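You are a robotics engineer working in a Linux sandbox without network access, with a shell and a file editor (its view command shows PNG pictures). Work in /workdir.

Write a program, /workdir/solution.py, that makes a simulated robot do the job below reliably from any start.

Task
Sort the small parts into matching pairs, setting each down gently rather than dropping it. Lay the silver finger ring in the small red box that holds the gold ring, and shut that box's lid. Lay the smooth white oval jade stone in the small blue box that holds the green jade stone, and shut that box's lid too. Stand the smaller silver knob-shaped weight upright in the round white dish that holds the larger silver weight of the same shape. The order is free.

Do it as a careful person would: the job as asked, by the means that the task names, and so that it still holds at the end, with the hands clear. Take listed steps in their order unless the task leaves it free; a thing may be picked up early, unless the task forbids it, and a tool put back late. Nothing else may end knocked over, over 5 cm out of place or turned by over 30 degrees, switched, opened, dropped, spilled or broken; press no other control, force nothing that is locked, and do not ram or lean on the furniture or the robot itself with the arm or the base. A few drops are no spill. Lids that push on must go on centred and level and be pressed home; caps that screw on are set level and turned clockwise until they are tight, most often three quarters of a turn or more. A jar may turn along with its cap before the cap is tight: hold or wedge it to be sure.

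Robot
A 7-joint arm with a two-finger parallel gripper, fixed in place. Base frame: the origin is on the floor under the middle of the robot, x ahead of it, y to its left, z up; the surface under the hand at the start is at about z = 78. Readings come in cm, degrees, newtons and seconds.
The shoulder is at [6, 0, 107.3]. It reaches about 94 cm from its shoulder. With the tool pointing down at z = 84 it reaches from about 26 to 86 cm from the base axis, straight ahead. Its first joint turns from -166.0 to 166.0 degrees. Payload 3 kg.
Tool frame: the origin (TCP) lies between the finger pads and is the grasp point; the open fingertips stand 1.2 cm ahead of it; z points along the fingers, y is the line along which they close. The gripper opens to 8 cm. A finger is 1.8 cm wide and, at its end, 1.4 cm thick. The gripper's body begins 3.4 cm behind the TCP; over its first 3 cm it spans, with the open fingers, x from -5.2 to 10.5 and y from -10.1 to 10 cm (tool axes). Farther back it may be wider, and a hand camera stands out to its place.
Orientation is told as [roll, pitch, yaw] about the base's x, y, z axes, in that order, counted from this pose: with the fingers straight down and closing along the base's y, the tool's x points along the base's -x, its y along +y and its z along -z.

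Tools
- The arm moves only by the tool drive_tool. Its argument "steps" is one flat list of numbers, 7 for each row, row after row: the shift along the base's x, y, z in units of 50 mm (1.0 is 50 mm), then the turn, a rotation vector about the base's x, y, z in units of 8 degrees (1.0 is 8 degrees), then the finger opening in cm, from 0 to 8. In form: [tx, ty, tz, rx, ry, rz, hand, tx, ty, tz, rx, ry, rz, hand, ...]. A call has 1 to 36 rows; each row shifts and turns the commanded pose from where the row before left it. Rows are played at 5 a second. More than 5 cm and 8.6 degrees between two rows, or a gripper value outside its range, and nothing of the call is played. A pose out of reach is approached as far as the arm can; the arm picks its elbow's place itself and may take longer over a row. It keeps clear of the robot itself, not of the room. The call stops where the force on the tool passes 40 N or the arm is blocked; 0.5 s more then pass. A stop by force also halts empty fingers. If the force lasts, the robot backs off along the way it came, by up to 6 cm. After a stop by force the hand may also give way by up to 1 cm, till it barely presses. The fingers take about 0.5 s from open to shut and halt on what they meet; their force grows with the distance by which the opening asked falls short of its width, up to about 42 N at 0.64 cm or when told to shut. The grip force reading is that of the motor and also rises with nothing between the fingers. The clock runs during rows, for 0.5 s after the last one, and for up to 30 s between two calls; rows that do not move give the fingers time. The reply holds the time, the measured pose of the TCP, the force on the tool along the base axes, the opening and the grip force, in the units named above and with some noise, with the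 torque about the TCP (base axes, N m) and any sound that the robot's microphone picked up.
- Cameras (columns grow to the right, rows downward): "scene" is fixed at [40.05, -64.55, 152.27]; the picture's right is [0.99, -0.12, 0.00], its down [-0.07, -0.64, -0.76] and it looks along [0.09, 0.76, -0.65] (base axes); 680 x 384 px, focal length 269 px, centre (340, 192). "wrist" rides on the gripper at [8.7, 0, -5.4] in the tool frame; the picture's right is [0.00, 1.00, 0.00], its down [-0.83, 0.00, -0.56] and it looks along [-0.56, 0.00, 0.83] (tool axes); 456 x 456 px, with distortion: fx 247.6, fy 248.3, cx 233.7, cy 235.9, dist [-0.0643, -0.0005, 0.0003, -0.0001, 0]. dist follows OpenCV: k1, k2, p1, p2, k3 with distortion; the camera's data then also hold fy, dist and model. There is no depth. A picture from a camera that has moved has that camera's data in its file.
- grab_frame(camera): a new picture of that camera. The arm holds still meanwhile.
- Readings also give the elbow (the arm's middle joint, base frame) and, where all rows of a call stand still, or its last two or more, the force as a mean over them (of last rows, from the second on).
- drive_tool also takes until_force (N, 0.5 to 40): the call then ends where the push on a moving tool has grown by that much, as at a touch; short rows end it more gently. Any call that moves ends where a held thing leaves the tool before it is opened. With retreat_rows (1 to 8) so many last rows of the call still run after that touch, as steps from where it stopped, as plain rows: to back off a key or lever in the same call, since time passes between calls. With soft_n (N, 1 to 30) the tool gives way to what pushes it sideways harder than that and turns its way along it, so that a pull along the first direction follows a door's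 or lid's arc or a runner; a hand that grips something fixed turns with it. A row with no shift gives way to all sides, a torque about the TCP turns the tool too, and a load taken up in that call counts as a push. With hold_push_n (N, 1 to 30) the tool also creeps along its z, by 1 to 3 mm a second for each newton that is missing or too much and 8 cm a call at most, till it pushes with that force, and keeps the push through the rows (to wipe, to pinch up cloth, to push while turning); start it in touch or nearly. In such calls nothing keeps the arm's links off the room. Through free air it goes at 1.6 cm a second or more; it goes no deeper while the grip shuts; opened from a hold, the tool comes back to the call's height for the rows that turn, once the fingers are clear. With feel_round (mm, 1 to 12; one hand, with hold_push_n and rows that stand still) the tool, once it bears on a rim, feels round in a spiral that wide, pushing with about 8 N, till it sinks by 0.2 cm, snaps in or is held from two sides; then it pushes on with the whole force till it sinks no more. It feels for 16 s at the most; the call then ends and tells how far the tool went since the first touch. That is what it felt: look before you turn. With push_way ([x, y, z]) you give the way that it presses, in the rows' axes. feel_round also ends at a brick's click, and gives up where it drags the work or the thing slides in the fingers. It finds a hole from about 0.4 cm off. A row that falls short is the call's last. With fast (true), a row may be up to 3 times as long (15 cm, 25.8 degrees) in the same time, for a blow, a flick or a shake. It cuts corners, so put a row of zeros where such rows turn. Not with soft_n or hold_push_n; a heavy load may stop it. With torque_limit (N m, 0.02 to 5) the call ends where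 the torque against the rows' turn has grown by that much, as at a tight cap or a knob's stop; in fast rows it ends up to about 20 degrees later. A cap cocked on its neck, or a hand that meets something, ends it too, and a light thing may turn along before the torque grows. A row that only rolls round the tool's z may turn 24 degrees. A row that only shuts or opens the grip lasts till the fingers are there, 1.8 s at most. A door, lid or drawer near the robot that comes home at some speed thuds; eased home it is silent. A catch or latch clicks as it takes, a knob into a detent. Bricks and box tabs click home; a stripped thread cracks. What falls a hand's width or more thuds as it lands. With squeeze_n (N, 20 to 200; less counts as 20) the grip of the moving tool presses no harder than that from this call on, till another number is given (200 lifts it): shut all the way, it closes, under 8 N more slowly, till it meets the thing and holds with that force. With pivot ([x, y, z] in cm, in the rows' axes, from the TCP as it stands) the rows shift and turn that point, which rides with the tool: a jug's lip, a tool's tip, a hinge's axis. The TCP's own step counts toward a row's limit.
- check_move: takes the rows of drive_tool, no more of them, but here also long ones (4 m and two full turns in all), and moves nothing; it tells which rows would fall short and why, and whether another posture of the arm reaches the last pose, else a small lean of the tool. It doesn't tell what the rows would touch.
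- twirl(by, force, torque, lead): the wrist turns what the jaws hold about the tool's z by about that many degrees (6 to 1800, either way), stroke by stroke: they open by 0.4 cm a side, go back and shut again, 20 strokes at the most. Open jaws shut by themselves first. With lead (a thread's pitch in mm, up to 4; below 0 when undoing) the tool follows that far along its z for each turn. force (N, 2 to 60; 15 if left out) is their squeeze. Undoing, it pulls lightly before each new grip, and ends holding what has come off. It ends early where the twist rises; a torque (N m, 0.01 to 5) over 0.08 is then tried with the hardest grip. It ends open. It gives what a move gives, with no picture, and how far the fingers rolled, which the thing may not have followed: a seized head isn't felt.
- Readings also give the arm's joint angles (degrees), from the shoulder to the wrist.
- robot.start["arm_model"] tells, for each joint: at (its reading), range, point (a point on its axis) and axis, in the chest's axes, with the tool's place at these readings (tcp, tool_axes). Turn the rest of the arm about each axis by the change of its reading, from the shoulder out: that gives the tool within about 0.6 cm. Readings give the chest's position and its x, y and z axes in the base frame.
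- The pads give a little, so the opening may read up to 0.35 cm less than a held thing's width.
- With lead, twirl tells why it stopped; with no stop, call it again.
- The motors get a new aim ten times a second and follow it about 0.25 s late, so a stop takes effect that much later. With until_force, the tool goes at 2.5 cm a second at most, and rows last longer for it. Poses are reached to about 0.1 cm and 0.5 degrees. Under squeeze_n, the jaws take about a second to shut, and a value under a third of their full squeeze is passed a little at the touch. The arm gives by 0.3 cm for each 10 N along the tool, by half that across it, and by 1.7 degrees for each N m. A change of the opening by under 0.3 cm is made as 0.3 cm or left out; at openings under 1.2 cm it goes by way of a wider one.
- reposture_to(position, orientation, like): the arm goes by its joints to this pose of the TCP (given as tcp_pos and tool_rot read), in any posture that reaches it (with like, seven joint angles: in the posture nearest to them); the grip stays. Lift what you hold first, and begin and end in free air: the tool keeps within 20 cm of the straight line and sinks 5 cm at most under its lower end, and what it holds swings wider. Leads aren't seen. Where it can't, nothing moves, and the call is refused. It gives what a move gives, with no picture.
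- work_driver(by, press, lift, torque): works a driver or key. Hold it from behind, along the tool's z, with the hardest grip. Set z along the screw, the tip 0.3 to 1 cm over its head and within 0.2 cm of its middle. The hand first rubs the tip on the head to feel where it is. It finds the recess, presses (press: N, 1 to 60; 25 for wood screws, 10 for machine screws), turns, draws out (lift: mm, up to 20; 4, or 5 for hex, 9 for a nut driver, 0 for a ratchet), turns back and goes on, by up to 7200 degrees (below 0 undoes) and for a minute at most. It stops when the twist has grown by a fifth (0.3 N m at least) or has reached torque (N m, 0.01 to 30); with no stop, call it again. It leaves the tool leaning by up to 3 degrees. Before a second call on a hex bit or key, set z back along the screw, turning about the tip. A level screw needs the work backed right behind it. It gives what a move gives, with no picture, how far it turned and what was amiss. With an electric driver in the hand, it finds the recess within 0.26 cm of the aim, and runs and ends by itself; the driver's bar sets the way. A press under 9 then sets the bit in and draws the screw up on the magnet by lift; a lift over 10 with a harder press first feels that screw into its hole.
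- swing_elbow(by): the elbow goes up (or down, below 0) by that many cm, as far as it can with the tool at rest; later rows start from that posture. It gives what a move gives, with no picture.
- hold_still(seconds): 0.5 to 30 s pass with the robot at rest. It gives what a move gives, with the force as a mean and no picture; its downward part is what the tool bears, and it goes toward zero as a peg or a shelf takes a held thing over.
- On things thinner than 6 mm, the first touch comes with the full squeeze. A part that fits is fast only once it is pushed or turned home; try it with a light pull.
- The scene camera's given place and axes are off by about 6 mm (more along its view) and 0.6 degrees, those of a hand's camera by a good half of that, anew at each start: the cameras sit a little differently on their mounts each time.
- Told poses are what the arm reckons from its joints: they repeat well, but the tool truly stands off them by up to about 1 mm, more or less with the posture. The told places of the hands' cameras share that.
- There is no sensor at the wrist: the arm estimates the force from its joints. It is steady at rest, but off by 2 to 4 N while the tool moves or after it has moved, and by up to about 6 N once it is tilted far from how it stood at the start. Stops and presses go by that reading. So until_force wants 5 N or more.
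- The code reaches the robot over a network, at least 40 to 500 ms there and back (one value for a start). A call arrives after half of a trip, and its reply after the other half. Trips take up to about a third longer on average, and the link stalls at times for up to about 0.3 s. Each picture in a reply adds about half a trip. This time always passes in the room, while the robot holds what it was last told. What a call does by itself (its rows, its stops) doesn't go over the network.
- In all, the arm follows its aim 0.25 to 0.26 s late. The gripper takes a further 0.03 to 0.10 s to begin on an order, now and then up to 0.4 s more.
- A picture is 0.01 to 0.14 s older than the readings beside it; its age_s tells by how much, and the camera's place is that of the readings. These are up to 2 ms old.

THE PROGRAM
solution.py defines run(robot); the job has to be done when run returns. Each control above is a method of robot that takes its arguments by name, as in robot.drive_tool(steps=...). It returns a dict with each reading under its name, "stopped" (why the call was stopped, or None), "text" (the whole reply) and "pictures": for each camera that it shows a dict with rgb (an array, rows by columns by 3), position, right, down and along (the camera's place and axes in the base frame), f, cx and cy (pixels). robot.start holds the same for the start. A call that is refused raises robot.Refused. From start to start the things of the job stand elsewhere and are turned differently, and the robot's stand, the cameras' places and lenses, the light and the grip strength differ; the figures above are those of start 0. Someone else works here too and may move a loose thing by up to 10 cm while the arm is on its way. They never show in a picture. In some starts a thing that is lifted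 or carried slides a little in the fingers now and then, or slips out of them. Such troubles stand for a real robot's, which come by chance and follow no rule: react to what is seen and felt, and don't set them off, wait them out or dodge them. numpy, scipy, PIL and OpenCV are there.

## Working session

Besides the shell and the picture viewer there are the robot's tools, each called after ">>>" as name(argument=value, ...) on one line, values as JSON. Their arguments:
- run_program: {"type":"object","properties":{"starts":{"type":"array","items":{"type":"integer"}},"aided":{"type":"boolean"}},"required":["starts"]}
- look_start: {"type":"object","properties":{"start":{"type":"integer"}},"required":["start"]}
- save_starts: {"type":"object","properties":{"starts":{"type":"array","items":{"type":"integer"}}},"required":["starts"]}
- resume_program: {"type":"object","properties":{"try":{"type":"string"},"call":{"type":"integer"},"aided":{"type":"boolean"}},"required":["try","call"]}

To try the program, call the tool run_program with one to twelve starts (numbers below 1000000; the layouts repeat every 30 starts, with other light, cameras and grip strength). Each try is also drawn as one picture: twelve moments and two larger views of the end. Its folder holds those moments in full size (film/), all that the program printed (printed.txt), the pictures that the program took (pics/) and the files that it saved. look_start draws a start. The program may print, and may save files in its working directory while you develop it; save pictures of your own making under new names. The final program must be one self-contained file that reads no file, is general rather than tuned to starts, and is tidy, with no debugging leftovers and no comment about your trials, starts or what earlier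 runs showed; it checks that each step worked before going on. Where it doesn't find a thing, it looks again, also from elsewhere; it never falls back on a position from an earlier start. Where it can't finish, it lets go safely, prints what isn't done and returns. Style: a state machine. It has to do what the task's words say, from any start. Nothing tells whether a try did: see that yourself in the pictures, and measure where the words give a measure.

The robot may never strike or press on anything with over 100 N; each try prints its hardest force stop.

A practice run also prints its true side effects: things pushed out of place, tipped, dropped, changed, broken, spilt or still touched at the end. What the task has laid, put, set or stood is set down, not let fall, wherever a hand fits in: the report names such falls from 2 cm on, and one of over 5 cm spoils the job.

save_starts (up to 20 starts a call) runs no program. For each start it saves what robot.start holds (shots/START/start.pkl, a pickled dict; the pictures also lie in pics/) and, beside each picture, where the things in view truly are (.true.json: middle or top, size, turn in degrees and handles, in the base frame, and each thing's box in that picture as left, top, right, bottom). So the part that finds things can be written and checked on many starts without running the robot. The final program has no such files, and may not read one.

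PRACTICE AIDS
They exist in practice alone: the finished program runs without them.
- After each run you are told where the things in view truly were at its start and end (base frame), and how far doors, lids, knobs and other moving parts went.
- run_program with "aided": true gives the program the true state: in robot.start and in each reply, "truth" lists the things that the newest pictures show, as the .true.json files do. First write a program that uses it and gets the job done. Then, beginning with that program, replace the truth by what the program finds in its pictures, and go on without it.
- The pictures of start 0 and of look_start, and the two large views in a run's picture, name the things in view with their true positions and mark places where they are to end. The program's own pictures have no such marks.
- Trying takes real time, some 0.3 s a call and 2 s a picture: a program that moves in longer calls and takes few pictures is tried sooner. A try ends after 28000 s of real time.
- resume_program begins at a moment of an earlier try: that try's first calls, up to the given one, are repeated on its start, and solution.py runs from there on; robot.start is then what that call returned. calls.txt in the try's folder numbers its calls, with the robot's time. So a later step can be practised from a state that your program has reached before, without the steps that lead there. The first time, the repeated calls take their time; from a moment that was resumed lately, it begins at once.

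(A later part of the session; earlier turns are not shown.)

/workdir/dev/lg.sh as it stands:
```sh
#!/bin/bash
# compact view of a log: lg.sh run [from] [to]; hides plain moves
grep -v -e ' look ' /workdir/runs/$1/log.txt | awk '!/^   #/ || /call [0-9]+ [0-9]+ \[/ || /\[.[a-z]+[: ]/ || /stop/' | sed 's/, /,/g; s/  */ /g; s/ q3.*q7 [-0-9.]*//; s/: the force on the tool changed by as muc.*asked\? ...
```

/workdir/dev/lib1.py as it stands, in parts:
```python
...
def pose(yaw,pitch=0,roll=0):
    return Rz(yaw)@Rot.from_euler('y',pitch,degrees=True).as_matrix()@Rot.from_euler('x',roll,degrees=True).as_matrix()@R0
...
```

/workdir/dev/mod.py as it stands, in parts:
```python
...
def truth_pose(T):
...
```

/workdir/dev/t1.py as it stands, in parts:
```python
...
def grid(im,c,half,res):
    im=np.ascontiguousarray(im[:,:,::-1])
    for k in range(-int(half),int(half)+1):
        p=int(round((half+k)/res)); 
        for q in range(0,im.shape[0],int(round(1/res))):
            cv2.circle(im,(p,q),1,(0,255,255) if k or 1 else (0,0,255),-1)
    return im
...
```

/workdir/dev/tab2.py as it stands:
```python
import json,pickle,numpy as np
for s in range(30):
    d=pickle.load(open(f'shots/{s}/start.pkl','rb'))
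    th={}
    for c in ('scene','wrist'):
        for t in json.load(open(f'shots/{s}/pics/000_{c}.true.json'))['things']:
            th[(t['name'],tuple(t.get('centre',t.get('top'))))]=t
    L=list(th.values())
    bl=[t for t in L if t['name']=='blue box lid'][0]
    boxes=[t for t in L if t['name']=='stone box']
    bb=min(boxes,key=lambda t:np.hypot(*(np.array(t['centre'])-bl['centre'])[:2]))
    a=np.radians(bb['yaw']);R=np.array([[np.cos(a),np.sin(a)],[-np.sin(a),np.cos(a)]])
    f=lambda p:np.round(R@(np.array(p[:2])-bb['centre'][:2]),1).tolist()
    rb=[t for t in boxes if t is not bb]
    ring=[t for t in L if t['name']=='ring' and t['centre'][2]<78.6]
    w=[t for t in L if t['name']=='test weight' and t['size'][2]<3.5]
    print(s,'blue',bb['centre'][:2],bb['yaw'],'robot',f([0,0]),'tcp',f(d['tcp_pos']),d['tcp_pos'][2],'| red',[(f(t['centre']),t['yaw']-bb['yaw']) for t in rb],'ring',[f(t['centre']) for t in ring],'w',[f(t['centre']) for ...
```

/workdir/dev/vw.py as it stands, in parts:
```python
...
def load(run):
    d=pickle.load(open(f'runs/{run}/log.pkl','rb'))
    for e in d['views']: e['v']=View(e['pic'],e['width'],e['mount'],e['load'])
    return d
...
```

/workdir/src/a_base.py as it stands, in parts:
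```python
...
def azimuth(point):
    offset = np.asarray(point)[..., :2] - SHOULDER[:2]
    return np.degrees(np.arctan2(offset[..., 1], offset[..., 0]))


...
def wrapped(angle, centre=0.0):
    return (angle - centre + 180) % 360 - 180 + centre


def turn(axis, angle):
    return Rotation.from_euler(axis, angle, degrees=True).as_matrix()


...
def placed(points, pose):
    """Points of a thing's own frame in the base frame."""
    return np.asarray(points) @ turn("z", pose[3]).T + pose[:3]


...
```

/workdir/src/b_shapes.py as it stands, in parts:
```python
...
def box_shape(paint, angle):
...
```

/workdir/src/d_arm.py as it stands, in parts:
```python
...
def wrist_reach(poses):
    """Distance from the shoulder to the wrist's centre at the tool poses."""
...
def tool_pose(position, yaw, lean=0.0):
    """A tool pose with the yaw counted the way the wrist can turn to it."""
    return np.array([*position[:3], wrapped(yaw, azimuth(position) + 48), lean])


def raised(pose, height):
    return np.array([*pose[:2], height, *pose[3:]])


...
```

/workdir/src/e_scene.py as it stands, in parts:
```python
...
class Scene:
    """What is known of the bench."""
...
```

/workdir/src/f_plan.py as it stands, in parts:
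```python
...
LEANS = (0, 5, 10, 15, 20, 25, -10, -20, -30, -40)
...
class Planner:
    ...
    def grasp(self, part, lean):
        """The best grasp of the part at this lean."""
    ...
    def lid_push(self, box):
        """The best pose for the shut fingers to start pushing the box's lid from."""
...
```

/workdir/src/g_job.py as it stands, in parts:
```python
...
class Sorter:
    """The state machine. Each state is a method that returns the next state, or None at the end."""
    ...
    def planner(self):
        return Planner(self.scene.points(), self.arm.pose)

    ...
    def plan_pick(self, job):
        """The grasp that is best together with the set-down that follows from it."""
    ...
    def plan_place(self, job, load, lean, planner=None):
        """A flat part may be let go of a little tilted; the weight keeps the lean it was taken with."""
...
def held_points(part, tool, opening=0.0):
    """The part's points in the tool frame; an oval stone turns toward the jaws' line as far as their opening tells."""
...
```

```bash
cd /workdir && grep -n -A40 '== pick white jade cpu 59' runs/018_start0/log.txt | cut -c1-330 | head -60; python dev/tab2.py
```

```text
128:== pick white jade cpu 59
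129-  plan 17.99 [30.64, 81.15, 80.02, 300.0, -30.0] 3.0
130-   #91 t201 call 11  [23.33, 74.87, 93.08] [0.0, 15.3, -135.2] F [0.9, 1.5, -1.4] w 7.97 0.1 q3 9.4 q7 -134.6  
131-   #92 t204 call 11  [30.47, 80.93, 92.99] [-0.2, 29.5, -62.9] F [-0.1, 1.5, 0.3] w 7.97 0.2 q3 103.2 q7 -209.3  
132-   #93 look 26
133-  find white jade OK 0.73 tilt 0 [30.43, 81.4, 78.4, -32.81] next - err [0.03, 0.1, 0.0, -0.81]
134-  plan 17.89 [30.71, 80.86, 80.02, 297.19, -30.0] 3.0
135-   #94 t206 call 1  [30.58, 80.66, 93.03] [-0.1, 29.4, -64.8] F [0.8, 0.6, 1.3] w 7.97 0.0 q3 102.4 q7 -206.3  
136-   #95 t210 call 2  [30.47, 80.71, 93.01] [-0.2, 29.4, -64.8] F [0.9, 1.3, 1.0] w 3.17 0.0 q3 102.3 q7 -206.3  
137-   #96 t212 call 6  [30.49, 80.65, 86.37] [0.2, 29.7, -64.1] F [-0.7, -0.1, 0.5] w 3.17 0.0 q3 94.3 q7 -208.7  ['out of reach, approached as far as the arm can: row 6 (row 6: joint 2, 7 at its end (1 is at the shoulder); short by 1.4 cm and 1.0 degrees)']
138-!! SETBACK pick the arm fell short of its goal
139-== recover white jade cpu 62
140-   #97 t213 call 3  [30.52, 80.65, 88.37] [0.2, 29.7, -64.1] F [0.9, 0.3, 0.0] w 3.17 0.1 q3 89.5 q7 -208.3  
141-   #98 t214 call 3  [30.51, 80.61, 93.04] [0.1, 29.7, -64.1] F [0.6, 2.1, -0.3] w 3.17 0.1 q3 84.4 q7 -208.0  
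142-== choose white jade cpu 62
143-== pick white jade cpu 65
144-  plan 17.88 [30.71, 80.86, 80.02, 297.19, -30.0] 3.0
145-   #99 t219 call 1  [30.69, 80.76, 93.06] [-0.2, 30.1, -63.2] F [2.8, 3.4, -0.8] w 3.17 0.0 q3 95.0 q7 -209.0  
146-   #100 look 27
147-  find white jade OK 0.71 tilt 0 [30.43, 81.4, 78.4, -32.81] next - err [0.03, 0.1, 0.0, -0.81]
148-  plan 18.57 [30.68, 81.22, 80.02, 297.19, -30.0] 3.0
149-   #101 t222 call 1  [30.55, 81.06, 92.84] [-0.4, 30.1, -63.7] F [1.0, 3.1, 0.6] w 3.17 0.0 q3 105.4 q7 -208.7  
150-   #102 t223 call 6  [30.73, 80.99, 92.24] [-0.2, 30.0, -63.7] F [1.1, 1.8, -0.1] w 3.17 0.1 q3 98.8 q7 -208.9  
151-!! SETBACK pick the arm fell short of its goal
152-== recover white jade cpu 67
153-   #103 t224 call 1  [30.73, 80.97, 93.0] [-0.2, 30.0, -63.7] F [0.5, 1.7, -0.4] w 3.17 0.1 q3 98.9 q7 -208.8  
154-== choose white jade cpu 67
155-== pick white jade cpu 70
156-  plan 18.57 [30.68, 81.22, 80.02, 297.19, -30.0] 3.0
157-   #104 t228 call 1  [30.62, 81.02, 92.95] [-0.2, 30.0, -63.6] F [1.2, 1.5, -1.4] w 3.17 0.1 q3 105.1 q7 -208.6  
158-   #105 look 28
159-  find white jade OK 0.7 tilt 0 [30.31, 81.44, 78.4, -24.38] next - err [-0.09, 0.14, 0.0, 7.62]
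160-  plan 20.06 [30.67, 80.94, 80.02, -54.38, -30.0] 3.0
161-   #106 t232 call 6  [25.42, 63.75, 92.95] [0.3, 30.1, -63.3] F [-0.5, 0.8, -1.0] w 3.17 0.0 q3 83.3 q7 -188.9  
162-   #107 t235 call 13  [25.45, 63.88, 92.96] [0.0, 30.3, -151.4] F [1.8, 0.6, -1.6] w 3.17 0.0 q3 77.4 q7 -81.4  
163-   #108 t237 call 0  [25.42, 63.94, 93.02] [0.2, 29.8, -151.1] F [-0.6, 1.4, -4.9] w 3.17 0.1 q3 31.7 q7 -87.8  
164-   #109 t240 call 13  [25.41, 63.96, 92.94] [0.3, 29.8, 121.1] F [0.2, 1.0, 0.1] w 3.17 0.0 q3 23.2 q7 -30.2  
165-   #110 t242 call 0  [25.41, 63.94, 92.96] [0.3, 29.8, 121.3] F [1.4, 1.9, -0.6] w 3.17 0.0 q3 12.5 q7 -33.5  
166-   #111 t245 call 13  [25.44, 63.92, 92.96] [-0.2, 29.9, 33.6] F [2.0, 0.3, 2.8] w 3.17 0.2 q3 9.6 q7 34.2  
167-   #112 t248 call 13  [25.47, 63.86, 92.99] [0.1, 30.0, -54.6] F [1.4, 0.9, 0.3] w 3.17 0.2 q3 3.7 q7 90.3  
168-   #113 t250 call 6  [30.65, 80.97, 93.09] [0.1, 29.8, -54.2] F [-0.1, 0.8, 0.2] w 3.17 0.1 q3 0.1 q7 108.9  
0 blue [47.0, 59.0] 0.0 robot [-47.0, -59.0] tcp [-46.4, -3.1] 103.92 | red [([-26.2, 6.8], 60.0)] ring [[-11.6, -6.9]] w [[10.8, 2.2]] cam [-7.0, -123.6]
1 blue [37.0, 54.0] 0.0 robot [-37.0, -54.0] tcp [-5.2, -15.2] 101.86 | red [([-35.0, -1.4], -139.0)] ring [[0.1, -9.8]] w [[-9.1, -11.5]] cam [3.1, 10.9]
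2 blue [42.0, 49.0] 0.0 robot [-42.0, -49.0] tcp [-0.1, -21.2] 109.41 | red [([-12.9, 7.0], 159.0)] ring [[-29.9, -12.4]] w [[-15.0, -6.0]] cam [-20.0, 15.8]
3 blue [54.0, -42.0] -90.0 robot [-42.0, -54.0] tcp [10.4, -35.3] 105.64 | red [([-38.6, -7.6], 94.0)] ring [[-28.3, 6.8]] w [[-7.5, 3.1]] cam [22.7, -14.1]
4 blue [42.0, 59.0] 0.0 robot [-42.0, -59.0] tcp [-1.3, -32.6] 104.32 | red [([-33.4, -8.2], -27.0)] ring [[7.3, -5.7]] w [[-8.8, 8.5]] cam [-36.8, 5.7]
5 blue [42.0, 54.0] 0.0 robot [-42.0, -54.0] tcp [-32.8, -4.5] 111.06 | red [([-25.7, 2.8], 157.0)] ring [[-31.3, -11.9]] w [[26.2, 1.5]] cam [-2.0, 10.9]
6 blue [47.0, 49.0] 0.0 robot [-47.0, -49.0] tcp [-51.5, -8.2] 110.05 | red [([-24.8, 1.9], -69.0)] ring [[-23.6, -5.8]] w [[13.9, 11.8]] cam [-6.7, -113.5]
7 blue [42.0, 54.0] 0.0 robot [-42.0, -54.0] tcp [-22.4, -20.4] 110.35 | red [([-28.1, 8.3], 8.0)] ring [[-24.2, -4.0]] w [[13.8, -10.2]] cam [-36.8, -4.0]
8 blue [42.0, 59.0] 0.0 robot [-42.0, -59.0] tcp [-0.1, -22.5] 103.41 | red [([-29.2, -10.1], 124.0)] ring [[-24.2, 4.1]] w [[-7.2, 0.4]] cam [-19.8, -8.9]
9 blue [47.0, 54.0] 0.0 robot [-47.0, -54.0] tcp [-2.8, -32.6] 112.37 | red [([-26.7, 1.7], -179.0)] ring [[-8.4, 0.8]] w [[13.1, 8.5]] cam [-24.8, 10.8]
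10 blue [42.0, 54.0] 0.0 robot [-42.0, -54.0] tcp [-6.6, -10.5] 103.21 | red [([-26.6, 2.9], 107.0)] ring [[9.9, 2.6]] w [[-13.3, -8.0]] cam [-36.8, 11.1]
11 blue [42.0, 54.0] 0.0 robot [-42.0, -54.0] tcp [-21.4, -16.7] 105.09 | red [([-9.4, 6.4], 66.0)] ring [[-15.8, -11.9]] w [[26.9, -7.9]] cam [-36.9, 10.9]
12 blue [64.3, 12.0] -45.0 robot [-37.0, -54.0] tcp [-43.2, -3.7] 108.71 | red [([-39.0, 0.2], -129.0)] ring [[-10.9, 5.1]] w [[-8.3, -1.5]] cam [12.7, -95.9]
13 blue [42.0, 54.0] 0.0 robot [-42.0, -54.0] tcp [-30.0, -7.2] 104.74 | red [([-10.9, 3.0], 74.0)] ring [[3.3, -12.1]] w [[29.0, 0.9]] cam [-2.1, 10.8]
14 blue [49.0, -37.0] -90.0 robot [-37.0, -49.0] tcp [-11.3, -5.4] 105.58 | red [([-38.1, 0.8], 27.0)] ring [[-21.8, 9.5]] w [[9.0, 8.2]] cam [12.7, -43.7]
15 blue [37.0, 59.0] 0.0 robot [-37.0, -59.0] tcp [-41.0, -9.1] 107.33 | red [([-23.5, -9.5], -171.0)] ring [[-8.3, 1.2]] w [[10.5, 8.3]] cam [2.8, 6.0]
16 blue [60.8, 8.5] -45.0 robot [-37.0, -49.0] tcp [-45.0, -1.1] 105.28 | red [([-31.0, -1.3], 82.0)] ring [[-18.0, -5.2]] w [[26.5, -9.1]] cam [12.2, -91.0]
17 blue [37.0, 54.0] 0.0 robot [-37.0, -54.0] tcp [-27.2, -4.2] 102.65 | red [([-34.7, -9.2], -160.0)] ring [[-2.2, 7.3]] w [[8.8, -4.5]] cam [2.8, 10.9]
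18 blue [42.0, 54.0] 0.0 robot [-42.0, -54.0] tcp [-5.0, -22.6] 108.11 | red [([-23.2, 7.8], -24.0)] ring [[-32.1, -7.8]] w [[31.1, -1.8]] cam [-2.1, 11.0]
19 blue [42.0, 54.0] 0.0 robot [-42.0, -54.0] tcp [-53.6, -6.1] 106.03 | red [([-37.2, 11.7], 32.0)] ring [[-4.3, 6.8]] w [[-4.2, -8.5]] cam [-20.1, 10.8]
20 blue [67.9, 15.6] -45.0 robot [-37.0, -59.0] tcp [0.4, -34.5] 106.05 | red [([-25.2, -6.9], 57.0)] ring [[-29.1, 2.6]] w [[4.2, 6.4]] cam [-43.9, 4.3]
21 blue [47.0, 59.0] 0.0 robot [-47.0, -59.0] tcp [-7.6, -47.4] 112.53 | red [([-35.6, 0.3], 63.0)] ring [[1.9, -10.8]] w [[26.7, -1.1]] cam [-41.7, 5.9]
22 blue [37.0, 59.0] 0.0 robot [-37.0, -59.0] tcp [-29.6, -21.7] 108.72 | red [([-27.3, 3.2], 10.0)] ring [[-5.3, 8.0]] w [[0.4, 10.1]] cam [-15.1, 5.8]
23 blue [47.0, 49.0] 0.0 robot [-47.0, -49.0] tcp [0.5, -19.6] 109.19 | red [([-28.1, -0.8], -77.0)] ring [[-18.2, 9.6]] w [[25.6, -12.3]] cam [-24.8, 15.9]
24 blue [64.3, 4.9] -45.0 robot [-42.0, -48.9] tcp [-7.4, -15.0] 104.67 | red [([-31.5, -3.1], 122.0)] ring [[-2.1, 9.0]] w [[30.9, -4.3]] cam [-84.1, 0.8]
25 blue [37.0, 49.0] 0.0 robot [-37.0, -49.0] tcp [-1.2, -16.2] 110.92 | red [([-28.1, -1.3], 69.0)] ring [] w [[17.2, -12.2]] cam [-32.0, 15.8]
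26 blue [42.0, 54.0] 0.0 robot [-42.0, -54.0] tcp [-24.3, -8.0] 111.04 | red [([-16.6, -5.2], 141.0)] ring [[6.9, 0.8]] w [[7.4, 9.9]] cam [-2.2, 10.7]
27 blue [47.0, 54.0] 0.0 robot [-47.0, -54.0] tcp [-26.1, -6.1] 107.48 | red [([-37.4, 5.6], -40.0)] ring [[-10.8, -11.1]] w [[-10.1, 7.3]] cam [-6.8, -118.6]
28 blue [47.0, 54.0] 0.0 robot [-47.0, -54.0] tcp [-7.6, -42.3] 104.24 | red [([-37.8, 2.1], -25.0)] ring [[9.9, -1.8]] w [[10.7, 5.6]] cam [-24.7, 10.9]
29 blue [37.0, 49.0] 0.0 robot [-37.0, -49.0] tcp [-21.0, 3.5] 106.71 | red [([-31.6, 9.1], -51.0)] ring [[-9.9, -3.2]] w [[13.4, 11.0]] cam [2.8, -113.4]
```

View /workdir/runs/018_start0/film.png

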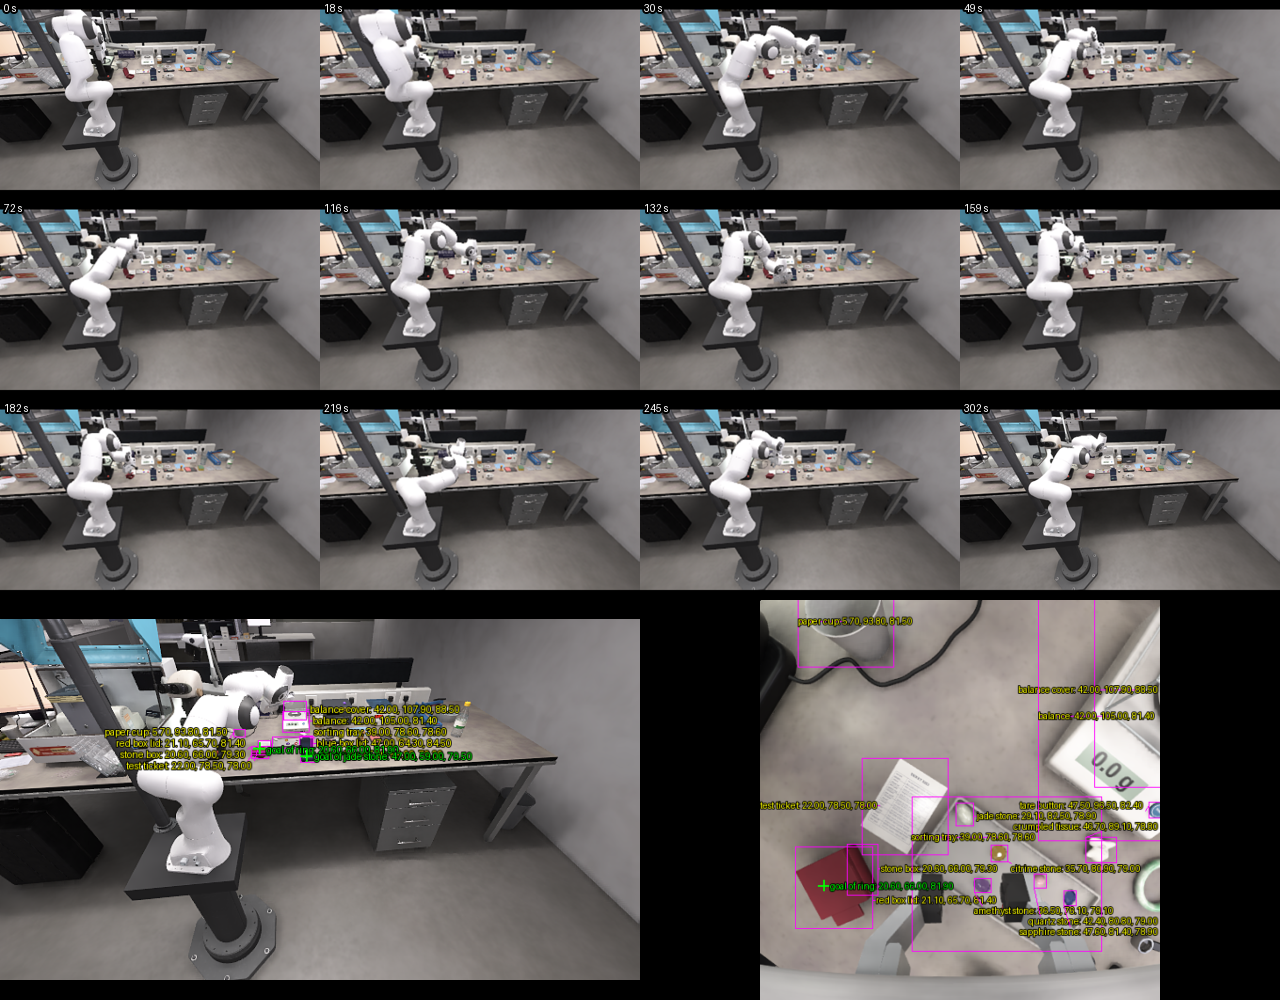

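```bash
cd /workdir && dev/lg.sh 018_start17 | cut -c1-150 | sed -n '1,200p' | grep -v -e '== choose' | awk '/== pick|== place|SETBACK|plan|stopped|heard|== shut|NO/'; cat dev/mod.py; cat dev/tab2.py; ls shots | tr '\n' ' '
```

```text
 find silver ring NO 0.12 [38.01,76.91,78.2,-17.81] next 0.11 err [3.26,15.37,0.2,-27.81]
 find silver ring NO 0.12 [39.07,77.14,78.2,-45.0] next 0.11 err [4.31,15.59,0.2,-55.0]
 find silver ring NO 0.12 [36.91,76.65,78.2,60.94] next 0.07 err [2.15,15.1,0.2,50.94]
== pick small weight cpu 57
 plan 1.58 [45.81,49.51,80.35,170.0,0.0] 3.6
 find small weight NO 0.19 [45.84,49.47,78.0,0.0] err [0.04,-0.03]
 plan 1.57 [45.77,49.53,80.35,170.0,0.0] 3.6
 find small weight NO 0.17 [45.8,49.48,78.0,0.0] err [-0.0,-0.02]
 plan 1.57 [45.78,49.57,80.35,170.0,0.0] 3.6
 find small weight NO 0.19 [45.78,49.49,78.0,0.0] err [-0.02,-0.01]
 plan 1.57 [45.79,49.58,80.35,170.0,0.0] 3.6
 plan 1.86 [45.86,49.64,80.35,170.0,0.0] 3.6
== place small weight cpu 75
 plan 1.06 [55.98,54.0,80.9,172.5,0.0] 0.0
 plan 0.88 [56.13,54.34,80.91,15.0,0.0] 0.0
 #90 t212 call 23 6 [56.25,54.34,80.74] [0.1,0.0,14.8] F [-1.3,-0.5,1.2] w 1.71 16.8 stopped in row 23: the force on the tool changed by as much 
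== pick white jade cpu 79
 plan 10.37 [20.65,76.06,79.8,119.06,5.0] 3.0
 plan 9.25 [20.63,75.88,79.8,110.62,5.0] 4.1
 #107 t246 call 18 6 [20.63,75.89,80.43] [0.0,-4.9,110.7] F [0.7,-1.7,-0.2] w 4.09 0.0 stopped in row 12: the force on the tool changed by as much 
!! SETBACK pick the fingers met something beside the white jade
== pick white jade cpu 87
 plan 9.19 [20.63,75.88,79.8,110.62,5.0] 4.1
 plan 9.92 [20.62,76.05,79.8,119.06,5.0] 3.0
 #117 t270 call 18 6 [20.61,76.07,79.69] [0.0,-4.7,119.2] F [-0.8,-0.9,0.0] w 2.97 0.2 stopped in row 18: the force on the tool changed by as much 
== place white jade cpu 91
 plan 7.16 [36.93,52.46,80.88,90.0,5.0] 0.0
 plan 7.47 [37.17,52.31,80.81,90.0,5.0] 0.0
== shut white jade cpu 94
 plan 0.0 [37.02,62.59,87.9,90.0,0.0] 0.0
 plan 0.0 [37.02,62.56,87.9,90.0,0.0] 0.0
 #145 t327 call 20 14 [37.06,52.62,82.88] [0.0,-0.1,90.0] F [-1.9,-0.5,2.2] w 0.0 17.9 stopped in row 15: the force on the tool changed by as much ['h
== pick silver ring cpu 97
 plan 11.01 [35.05,61.66,79.4,270.94,5.0] 4.0
 plan 10.3 [34.81,61.58,79.4,271.38,5.0] 4.0
 #161 t362 call 18 6 [34.82,61.55,79.31] [-0.1,-5.0,-88.8] F [-1.3,-1.3,0.0] w 4.13 0.0 stopped in row 16: the force on the tool changed by as much 
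== place silver ring cpu 100
 plan 6.9 [1.51,46.61,80.7,289.69,5.0] 0.0
 plan 7.29 [1.79,46.43,80.73,289.69,5.0] 0.0
== shut silver ring cpu 102
 plan 0.37 [5.2,36.82,87.9,289.69,0.0] 0.0
 plan 0.06 [5.23,36.79,87.9,289.69,0.0] 0.0
 #190 t421 call 21 14 [1.85,46.24,82.94] [0.0,0.4,-70.3] F [-1.3,-0.2,0.8] w 0.0 14.7 stopped in row 12: the force on the tool changed by as much ['he
import glob,os,pickle,time
_src=''.join(open(f).read() for f in sorted(glob.glob('/workdir/src/[a-z]_*.py')))
exec(compile(_src,'solution','exec'))
def truth_pose(T):
    o={}
    for t in T:
        n=t['name']
        if 'centre' not in t: continue
        c=np.array(t['centre'],float); y=t.get('yaw',0); f=t.get('foot_top_z',[0])[0]
        if n=='ring': o['ring' if c[2]<78.6 else 'gold']=np.array([*(c+0.25*heading(y+90))[:2],f,y])
        if n=='jade stone': o['jade' if t['size'][0]>3.1 else 'green']=np.array([*c[:2],f,y])
        if n=='test weight': o['weight' if t['size'][2]<3.5 else 'big']=np.array([*c[:2],f,0])
        if n=='desiccant dish': o['dish']=np.array([*c[:2],f,0])
        if n=='stone box':
            for col in ('red','blue'):
                if any(l['name']==col+' box lid' and spacing(l['pivot'],c)<3.9 for l in T): o[col]=np.array([*c[:2],f,y])
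    return o
import json,pickle,numpy as np
for s in range(30):
    d=pickle.load(open(f'shots/{s}/start.pkl','rb'))
    th={}
    for c in ('scene','wrist'):
        for t in json.load(open(f'shots/{s}/pics/000_{c}.true.json'))['things']:
            th[(t['name'],tuple(t.get('centre',t.get('top'))))]=t
    L=list(th.values())
    bl=[t for t in L if t['name']=='blue box lid'][0]
    boxes=[t for t in L if t['name']=='stone box']
    bb=min(boxes,key=lambda t:np.hypot(*(np.array(t['centre'])-bl['centre'])[:2]))
    a=np.radians(bb['yaw']);R=np.array([[np.cos(a),np.sin(a)],[-np.sin(a),np.cos(a)]])
    f=lambda p:np.round(R@(np.array(p[:2])-bb['centre'][:2]),1).tolist()
    rb=[t for t in boxes if t is not bb]
    ring=[t for t in L if t['name']=='ring' and t['centre'][2]<78.6]
    w=[t for t in L if t['name']=='test weight' and t['size'][2]<3.5]
    print(s,'blue',bb['centre'][:2],bb['yaw'],'robot',f([0,0]),'tcp',f(d['tcp_pos']),d['tcp_pos'][2],'| red',[(f(t['centre']),t['yaw']-bb['yaw']) for t in rb],'ring',[f(t['centre']) for t in ring],'w',[f(t['centre']) for t in w], 'cam',f(d['pictures']['scene']['position']))
0 1 10 11 12 13 14 15 16 17 18 19 2 20 21 22 23 24 25 26 27 28 29 3 4 5 6 7 8 9 
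```

```bash
cd /workdir && python - <<'E'
import pickle
s=pickle.load(open('shots/0/start.pkl','rb'))
print(s['arm_model'])
E
```

```text
{'at': [95.89, 4.09, -0.43, 118.3, 0.03, 57.56, 95.43], 'range': [[-164.0, 164.0], [-99.0, 99.0], [-164.0, 164.0], [6.0, 174.0], [-164.0, 164.0], [-33.0, 179.0], [-209.0, 119.0]], 'point': [[6.0, 0.0, 0.0], [6.0, 0.0, 0.0], [5.77, 2.24, 31.52], [4.99, 10.43, 30.93], [1.49, 47.11, 17.33], [1.49, 47.11, 17.33], [0.65, 55.88, 6.63]], 'axis': [[0.0, 0.0, 1.0], [-0.9947, -0.1026, 0.0], [-0.0073, 0.0709, 0.9975], [-0.9955, -0.0951, -0.0005], [-0.08, 0.8406, -0.5357], [-0.9955, -0.0948, -0.0001], [0.0, 0.0008, -1.0]], 'slides': [False, False, False, False, False, False, False], 'tcp': [0.65, 55.89, -3.37], 'tool_axes': [[-1.0, -0.0002, 0.0], [-0.0002, 1.0, 0.0008], [0.0, 0.0008, -1.0]]}
```

```bash
cd /workdir && cat > dev/plan30.py <<'E'
"""offline planner test on true layouts: plan30.py [layouts]"""
import sys,json
exec(open('/workdir/dev/mod.py').read())
def layout(s):
    th={}
    for c in ('scene','wrist'):
        for t in json.load(open(f'/workdir/shots/{s}/pics/000_{c}.true.json'))['things']:
            th[(t['name'],tuple(t.get('centre',t.get('top'))))]=t
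    o=truth_pose(list(th.values())); b=o['blue']
    def at(u,v,z,y): return np.array([*placed([u,v,0],b)[:2],z,b[3]+y])
    o['jade']=at(-16.6,22.3,78.4,148); o['tray']=at(-8,19.5,78,0); o['dish']=at(18,0,78,0); o['big']=at(16.5,0,78.4,0); o['green']=at(-1,0,78.4,0)
    o['gold']=np.array([*placed([-1.15,.05,0],o['red'])[:2],78.4,o['red'][3]])
    o.setdefault('ring',at(-20,-8,78,0))
    return o
_L=pickle.load(open('/workdir/runs/018_start17/log.pkl','rb'))
FIX=(_L['fixtures']-[37,54,0])
NAMES = {'red box': 'red', 'blue box': 'blue', 'white dish': 'dish', 'silver ring': 'ring', 'small weight': 'weight','white jade': 'jade', 'green jade': 'green', 'gold ring': 'gold', 'large weight': 'big', 'tray': 'tray'}
def sorter(s):
    o=layout(s); S=Sorter.__new__(Sorter); S.scene=Scene(); S.job=None
    class A: pass
    S.arm=A(); S.arm.load=None; b=o['blue']
    S.arm.pose=tool_pose(raised(placed([-10,-5,0],b),93),b[3]+90)
    for t in S.scene.things: t.pose=o[NAMES[t.name]].copy(); t.shape=t.shapes[0]
    S.scene.fixtures=placed(FIX,[b[0],b[1],0,b[3]]); S.scene.edge=np.array([*placed([0,-14,0],b),b[3]])
    return S,o
def show(p): return 'None' if p.pose is None else f"{p.cost:5.1f} rel{p.pose[3]-azimuth(p.pose):5.0f} L{p.pose[4]:3.0f} r{wrist_reach(p.pose)[0]:.1f}"
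if __name__=='__main__':
  for s in [int(a) for a in sys.argv[1:]] or range(30):
    S,o=sorter(s); jobs=list(S.scene.pairings); out=[]
    while jobs:
        plans=[S.plan_pick(j) for j in jobs]; i=int(np.argmin([p.cost for p in plans])); j=jobs.pop(i); p=plans[i]
        if p.pose is None:
            g=min(S.planner().grasp(j.part,l) for l in LEANS); out.append(f"  {j.part.name:12s} FAIL grasp {show(g)}"); continue
        load=held_points(j.part,p.pose); sk=wrapped(2*(j.part.pose[3]-p.pose[3]))/2; j.part.pose=None
        r=S.plan_place(j,load,round(p.pose[4])); t=f"  {j.part.name:12s} pick {show(p)} sk{sk:4.0f} o{p.opening} | place {show(r)} z{r.pose[2]:.1f}"
        if j.has_lid:
            j.mate.pose=None; l=S.planner().lid_push(j.holder); t+=' | lid '+show(l); j.holder.shape=j.holder.shapes[1]
        out.append(t)
    print(s); print('\n'.join(out),flush=True)
E
time python dev/plan30.py
```

```text
0
  silver ring  pick   7.8 rel   44 L  5 r50.1 sk -90 o4.0 | place   7.5 rel   74 L  5 r58.0 z80.8 | lid   0.5 rel   66 L  0 r61.7
  white jade   pick  18.4 rel -130 L-30 r70.9 sk  25 o2.7 | place  10.5 rel   36 L  0 r62.0 z80.7 | lid   0.0 rel   31 L  0 r70.2
  small weight pick  17.0 rel  110 L-20 r69.7 sk  20 o3.6 | place   9.8 rel  136 L-20 r71.4 z80.9
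1
  small weight pick   1.2 rel   27 L  0 r39.5 sk -90 o3.6 | place   1.2 rel   88 L  0 r64.4 z80.9
  silver ring  pick   9.4 rel    5 L  5 r43.9 sk -90 o4.0 | place   9.0 rel  216 L  5 r47.2 z80.8 | lid   2.2 rel  193 L 10 r40.8
  white jade   pick   9.8 rel   44 L  5 r67.7 sk  25 o2.7 | place   7.0 rel   31 L  5 r51.0 z80.9 | lid   0.0 rel   26 L  0 r61.0
2
  small weight pick   3.7 rel   16 L  5 r38.0 sk -80 o3.6 | place   1.5 rel   94 L  5 r64.6 z80.9
  white jade   pick  10.2 rel   48 L  5 r64.1 sk  25 o2.7 | place   7.4 rel   45 L  5 r49.9 z80.8 | lid   0.0 rel   32 L  0 r59.1
  silver ring  pick   8.1 rel   87 L  5 r29.2 sk -90 o4.0 | place   7.8 rel  182 L  5 r55.6 z80.8 | lid   0.8 rel  182 L  0 r43.3
3
  silver ring  pick  12.0 rel  -45 L  5 r47.2 sk -90 o4.0 | place  11.5 rel  100 L  5 r32.7 z80.8 | lid  12.3 rel   56 L 10 r29.5
  white jade   pick  11.3 rel   53 L  5 r65.1 sk  25 o2.7 | place   7.0 rel   42 L  5 r52.9 z80.9 | lid   0.0 rel   37 L  0 r61.6
  small weight pick   1.3 rel   74 L  0 r53.2 sk -40 o3.6 | place   1.2 rel   97 L  0 r68.4 z80.9
4
  small weight pick   5.1 rel  -88 L  5 r64.2 sk  20 o3.6 | place   2.0 rel  -39 L  5 r70.7 z80.9
  silver ring  pick  12.0 rel    0 L 10 r57.2 sk  66 o4.0 | place   7.6 rel  -25 L 10 r38.2 z80.8 | lid   0.1 rel  -21 L  0 r50.0
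  white jade   pick  14.5 rel   42 L 15 r71.2 sk  30 o3.0 | place   7.6 rel   32 L 15 r55.3 z81.0 | lid   0.0 rel   28 L  0 r67.8
5
  silver ring  pick   8.9 rel  -28 L  5 r32.7 sk  82 o4.0 | place   7.7 rel  168 L  5 r52.7 z80.8 | lid   0.5 rel  165 L  0 r40.6
  white jade   pick   9.8 rel   47 L  5 r68.9 sk  25 o2.7 | place   7.0 rel   34 L  5 r53.7 z80.9 | lid   0.0 rel   30 L  0 r63.4
  small weight pick  11.0 rel  178 L-10 r71.2 sk -40 o3.6 | place   2.5 rel  -67 L-10 r69.9 z80.9
6
  small weight pick   5.9 rel   12 L  5 r71.4 sk -60 o3.6 | place   1.4 rel  -39 L  5 r67.6 z80.9
  white jade   pick   9.8 rel   52 L  5 r65.7 sk  25 o2.7 | place   7.0 rel   41 L  5 r52.9 z80.9 | lid   0.0 rel   35 L  0 r61.9
  silver ring  pick  10.5 rel   31 L  5 r37.2 sk -66 o4.0 | place   7.5 rel  -53 L  5 r43.1 z80.8 | lid   0.2 rel  -45 L  0 r50.3
7
  small weight pick   1.2 rel   49 L  0 r57.9 sk  90 o3.6 | place   1.2 rel   91 L  0 r67.9 z80.9
  silver ring  pick   7.8 rel  -72 L  5 r42.6 sk -90 o4.0 | place   7.3 rel   16 L  5 r51.0 z80.8 | lid   0.3 rel   13 L  0 r62.3
  white jade   pick  11.8 rel   47 L  5 r68.9 sk  25 o2.7 | place   7.0 rel   34 L  5 r53.7 z80.9 | lid   0.0 rel   30 L  0 r63.4
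8
  small weight pick   5.1 rel  -14 L  5 r55.6 sk -50 o3.6 | place   2.0 rel  -32 L  5 r70.7 z80.9
  silver ring  pick   8.1 rel  -55 L  5 r54.7 sk -90 o4.0 | place   7.7 rel  133 L  5 r43.3 z80.8 | lid   0.9 rel  124 L  0 r35.3
  white jade   pick  14.5 rel   42 L 15 r71.2 sk  30 o2.8 | place   7.6 rel   32 L 15 r55.3 z81.0 | lid   0.0 rel   28 L  0 r67.8
9
  small weight pick   7.7 rel  141 L-10 r71.3 sk -10 o3.6 | place   3.1 rel  131 L-10 r69.9 z80.8
  white jade   pick   9.8 rel   51 L  5 r70.3 sk  25 o2.7 | place   7.0 rel   38 L  5 r56.7 z80.9 | lid   0.0 rel   33 L  0 r66.0
  silver ring  pick  10.9 rel  -77 L  5 r55.1 sk  74 o4.0 | place   7.8 rel  195 L  5 r52.4 z80.8 | lid   0.8 rel  198 L  0 r40.5
10
  small weight pick   1.2 rel   26 L  0 r43.0 sk -90 o3.6 | place   1.2 rel   91 L  0 r67.9 z80.9
  white jade   pick   9.8 rel   47 L  5 r68.9 sk  25 o2.7 | place   7.0 rel   34 L  5 r53.7 z80.9 | lid   0.0 rel   30 L  0 r63.4
  silver ring  pick  15.7 rel -113 L  5 r65.4 sk  66 o4.0 | place   7.6 rel  118 L  5 r50.9 z80.8 | lid   0.3 rel  108 L  0 r45.6
11
  small weight pick   1.2 rel   64 L  0 r69.5 sk  80 o3.6 | place   1.2 rel   98 L  0 r67.9 z80.9
  white jade   pick  18.0 rel  227 L  5 r71.3 sk  25 o2.7 | place  11.1 rel   34 L  5 r54.4 z80.9 | lid   0.0 rel   30 L  0 r63.4
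  silver ring  pick   8.4 rel   72 L  5 r38.0 sk -90 o4.0 | place   7.5 rel   91 L  5 r57.6 z80.8 | lid   0.5 rel   82 L  0 r57.8
12
  small weight pick   1.7 rel    2 L  5 r44.0 sk -20 o3.6 | place   0.9 rel  144 L  5 r64.9 z80.9
  white jade   pick   9.8 rel   46 L  5 r63.9 sk  25 o2.7 | place   7.0 rel   34 L  5 r48.4 z80.9 | lid   0.0 rel   29 L  0 r58.0
  silver ring  FAIL grasp   0.8 rel  -66 L  0 r50.8
13
  white jade   pick  10.3 rel   47 L  5 r68.9 sk  25 o2.7 | place   7.0 rel   34 L  5 r53.7 z80.9 | lid   0.0 rel   30 L  0 r63.4
  silver ring  pick   9.4 rel   56 L 10 r47.7 sk -90 o4.0 | place   7.8 rel   99 L 10 r54.6 z80.8 | lid   0.2 rel   90 L  0 r52.9
  small weight pick  16.6 rel  170 L-20 r70.7 sk -30 o3.6 | place   8.3 rel  128 L-20 r64.8 z81.0
14
  small weight pick   4.3 rel  132 L  5 r61.8 sk -90 o3.6 | place   1.4 rel  -38 L  5 r60.7 z80.9
  white jade   pick   9.7 rel   51 L  5 r58.7 sk  25 o2.7 | place   6.9 rel   42 L  5 r45.9 z80.8 | lid   0.0 rel   36 L  0 r54.7
  silver ring  pick  13.6 rel  141 L  5 r47.6 sk -90 o4.0 | place  12.9 rel   41 L  5 r33.3 z80.8 | lid   7.0 rel  111 L 10 r44.8
15
  small weight pick   3.7 rel  132 L  0 r70.5 sk -10 o3.6 | place   1.2 rel   93 L  0 r68.1 z80.9
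  white jade   pick  11.7 rel   43 L 15 r70.3 sk  25 o2.7 | place   7.6 rel   28 L 15 r52.6 z81.0 | lid   0.0 rel   25 L  0 r65.5
  silver ring  pick  13.6 rel -114 L 10 r57.3 sk  66 o4.0 | place   8.1 rel  197 L 10 r46.5 z80.8 | lid   1.2 rel  201 L  0 r33.2
16
  small weight pick   1.2 rel   64 L  0 r60.7 sk -50 o3.6 | place   1.2 rel   95 L  0 r59.1 z80.9
  silver ring  pick   7.8 rel   28 L  5 r32.6 sk  90 o4.0 | place   7.6 rel   86 L  5 r35.0 z80.8 | lid   2.2 rel   58 L 10 r34.7
  white jade   pick   9.8 rel   47 L  5 r59.2 sk  25 o2.7 | place   7.0 rel   37 L  5 r44.4 z80.9 | lid   0.0 rel   32 L  0 r53.8
17
  small weight pick   2.0 rel  119 L  0 r55.1 sk  10 o3.6 | place   1.2 rel   96 L  0 r64.4 z80.9
  white jade   pick   9.8 rel   44 L  5 r67.7 sk  25 o2.7 | place   7.0 rel   31 L  5 r51.0 z80.9 | lid   0.0 rel   26 L  0 r61.0
  silver ring  pick  12.1 rel  207 L  5 r61.5 sk -82 o4.0 | place   7.9 rel  195 L  5 r39.9 z80.8 | lid   1.0 rel  199 L  0 r28.0
18
  silver ring  pick  11.6 rel   -9 L  5 r36.9 sk -90 o4.0 | place  11.3 rel   -5 L  5 r51.9 z80.8 | lid   0.4 rel  -11 L  0 r62.7
  white jade   pick  11.8 rel   47 L  5 r68.9 sk  25 o2.7 | place   7.0 rel   34 L  5 r53.7 z80.9 | lid   0.0 rel   30 L  0 r63.4
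  small weight pick  12.4 rel  172 L-20 r70.6 sk -30 o3.6 | place   8.3 rel  128 L-20 r64.8 z81.0
19
  small weight pick   1.2 rel   35 L  0 r47.1 sk -90 o3.6 | place   1.2 rel   91 L  0 r67.9 z80.9
  white jade   pick   9.8 rel   47 L  5 r68.9 sk  25 o2.7 | place   7.0 rel   34 L  5 r53.7 z80.9 | lid   0.0 rel   30 L  0 r63.4
  silver ring  pick  11.5 rel  -81 L 10 r59.7 sk -82 o4.0 | place   7.6 rel   24 L 10 r52.8 z80.8 | lid   2.3 rel   57 L 10 r62.9
20
  white jade   pick   9.8 rel   45 L  5 r68.9 sk  25 o2.7 | place   7.0 rel   32 L  5 r52.6 z80.9 | lid   0.0 rel   27 L  0 r62.5
  small weight pick   0.7 rel   46 L  0 r63.0 sk -60 o3.6 | place   0.6 rel  133 L  0 r66.9 z80.9
  silver ring  pick  17.8 rel  183 L 25 r58.5 sk -66 o4.0 | place   6.9 rel   60 L 25 r36.7 z80.9 | lid   0.5 rel   57 L  0 r43.7
21
  silver ring  pick   7.9 rel    7 L  5 r54.2 sk -90 o4.0 | place   7.5 rel   70 L  5 r49.9 z80.8 | lid   9.0 rel  106 L 20 r57.0
  white jade   pick  17.9 rel -130 L-30 r70.9 sk  25 o2.7 | place  10.5 rel   36 L  0 r62.0 z80.7 | lid   0.0 rel   31 L  0 r70.2
  small weight FAIL grasp None
22
  white jade   pick  12.2 rel   43 L 15 r70.3 sk  25 o2.7 | place   7.6 rel   28 L 15 r52.6 z81.0 | lid   0.0 rel   25 L  0 r65.5
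  small weight pick   1.2 rel   24 L  5 r65.8 sk  90 o3.6 | place   0.9 rel  130 L  5 r70.1 z80.9
  silver ring  pick  11.4 rel  187 L 10 r66.9 sk -90 o4.0 | place   7.6 rel   14 L 10 r49.3 z80.8 | lid   0.3 rel   12 L  0 r61.9
23
  small weight pick   1.2 rel   61 L  0 r67.5 sk -90 o3.6 | place   1.2 rel   96 L  0 r68.4 z80.9
  white jade   pick   9.8 rel   52 L  5 r65.7 sk  25 o2.7 | place   7.0 rel   41 L  5 r52.9 z80.9 | lid   0.0 rel   35 L  0 r61.9
  silver ring  pick  11.0 rel  194 L  5 r56.5 sk -66 o4.0 | place   7.5 rel  -64 L  5 r40.0 z80.8 | lid   0.2 rel  -54 L  0 r45.6
24
  small weight pick   2.2 rel   65 L  5 r70.4 sk -50 o3.6 | place   1.4 rel   90 L  5 r62.9 z80.9
  white jade   pick   9.8 rel   51 L  5 r60.5 sk  25 o2.7 | place   7.0 rel   41 L  5 r47.6 z80.9 | lid   0.0 rel   35 L  0 r56.5
  silver ring  pick  14.1 rel  -32 L  5 r54.4 sk  90 o4.0 | place   7.7 rel  132 L  5 r36.0 z80.8 | lid   1.2 rel   90 L 10 r28.3
25
  small weight pick   1.2 rel   53 L  0 r52.2 sk -90 o3.6 | place   1.2 rel   91 L  0 r60.9 z80.9
  silver ring  pick   9.3 rel   15 L 10 r31.7 sk -90 o4.0 | place   7.8 rel   74 L 10 r38.3 z80.8 | lid   0.2 rel   63 L  0 r42.2
  white jade   pick   9.8 rel   45 L  5 r62.9 sk  25 o2.7 | place   7.0 rel   33 L  5 r46.8 z80.9 | lid   0.0 rel   28 L  0 r56.6
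26
  small weight pick   8.2 rel  164 L  5 r70.5 sk -40 o3.6 | place   1.5 rel   91 L  5 r68.0 z80.9
  white jade   pick   9.8 rel   47 L  5 r68.9 sk  25 o2.7 | place   7.0 rel   34 L  5 r53.7 z80.9 | lid   0.0 rel   30 L  0 r63.4
  silver ring  pick  16.0 rel  -58 L  5 r60.5 sk -82 o4.0 | place   9.2 rel  163 L  5 r47.3 z80.7 | lid   0.4 rel  159 L  0 r35.7
27
  small weight pick   4.5 rel  -53 L  5 r59.2 sk -10 o3.6 | place   2.0 rel  -27 L  5 r70.7 z80.9
  white jade   pick  10.7 rel   46 L 10 r69.2 sk  30 o3.0 | place   7.2 rel   38 L 10 r55.4 z80.9 | lid   0.0 rel   33 L  0 r66.0
  silver ring  pick  23.7 rel  195 L-30 r37.3 sk -66 o4.0 | place  15.0 rel  189 L-30 r43.2 z81.2 | lid   0.1 rel  -32 L  0 r58.0
28
  small weight pick   4.4 rel   91 L  5 r70.4 sk  40 o3.6 | place   1.9 rel  -34 L  5 r70.7 z80.9
  white jade   pick   9.8 rel   51 L  5 r70.3 sk  25 o2.7 | place   7.0 rel   38 L  5 r56.7 z80.9 | lid   0.0 rel   33 L  0 r66.0
  silver ring  FAIL grasp   6.4 rel    7 L  5 r62.5
29
  small weight pick   1.8 rel   17 L  0 r66.1 sk -70 o3.6 | place   1.2 rel   98 L  0 r60.9 z80.9
  silver ring  pick  11.4 rel  -83 L  5 r42.1 sk  66 o4.0 | place   7.5 rel  -53 L  5 r47.5 z80.8 | lid   0.5 rel  -46 L  0 r55.0
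  white jade   pick   9.8 rel   45 L  5 r62.9 sk  25 o2.7 | place   7.0 rel   33 L  5 r46.8 z80.9 | lid   0.0 rel   28 L  0 r56.6
real	6m29.437s
user	7m7.121s
sys	0m1.004s
```

```bash
cd /workdir && cat > dev/t23.py <<'E'
import sys
exec(open('/workdir/dev/plan30.py').read().split("if __name__")[0])
import matplotlib; matplotlib.use('Agg'); import matplotlib.pyplot as plt
fig,ax=plt.subplots(2,3,figsize=(18,11))
for k,(run,s) in enumerate([('018_start17',17),('018_start12',12),('018_start0',0)]):
    L=pickle.load(open(f'/workdir/runs/{run}/log.pkl','rb')); o=layout(s); b=o['blue']
    F=(L['fixtures']-[b[0],b[1],0])@turn('z',b[3]); F=F[np.argsort(F[:,2])]
    m=ax[0,k].scatter(F[:,0],F[:,1],c=np.minimum(F[:,2]-78,20),s=6,cmap='jet',vmin=0,vmax=20); ax[0,k].set_xlim(-70,-20); ax[0,k].set_ylim(-15,35); ax[0,k].set_aspect(1); ax[0,k].grid()
    r=(o['red'][:3]-[b[0],b[1],0])@turn('z',b[3]); P=placed(box_shape('red',105).surface[::20],[*r,o['red'][3]-b[3]]); ax[0,k].plot(P[:,0],P[:,1],'r.',ms=1)
    ax[1,k].scatter(F[:,0],F[:,1],c=np.minimum(F[:,2]-78,20),s=3,cmap='jet',vmin=0,vmax=20); ax[1,k].set_xlim(-70,60); ax[1,k].set_ylim(-15,70); ax[1,k].set_aspect(1); ax[1,k].grid()
plt.colorbar(m); plt.tight_layout(); plt.savefig('/workdir/dev/v1.png',dpi=80)
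E
python dev/t23.py; cat dev/vw.py
```

```text
import sys; sys.path.insert(0,'dev')
from t9 import *
def load(run):
    d=pickle.load(open(f'runs/{run}/log.pkl','rb'))
    for e in d['views']: e['v']=View(e['pic'],e['width'],e['mount'],e['load'])
    return d
def sheet(ims,n=4,name='dev/v1.png'):
    ims=list(ims)
    while len(ims)%n: ims.append(0*ims[0])
    cv2.imwrite(name,np.vstack([np.hstack(ims[i:i+n]) for i in range(0,len(ims),n)]))
def full(e,i,S=0.8):
    v=e['v']; im=v.rgb[:,:,::-1].astype(float); im=np.uint8(255*np.clip(im/np.percentile(im,99.5),0,1)**0.75).copy()
    c,_=cv2.findContours(np.uint8(~v.clear),cv2.RETR_LIST,cv2.CHAIN_APPROX_NONE); cv2.drawContours(im,c,-1,(0,200,0),1)
    im=cv2.resize(im,None,fx=S,fy=S,interpolation=cv2.INTER_AREA); cv2.putText(im,f"{i} {e['state']}",(3,14),0,0.5,(0,255,255)); return im
if __name__=='__main__':
    d=load(sys.argv[1]); idx=[int(a) for a in sys.argv[2:]]
    sheet([full(d['views'][i],i) for i in idx])Traceback (most recent call last):
  File "/workdir/dev/t23.py", line 3, in <module>
    import matplotlib; matplotlib.use('Agg'); import matplotlib.pyplot as plt
    ^^^^^^^^^^^^^^^^^
ModuleNotFoundError: No module named 'matplotlib'
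```

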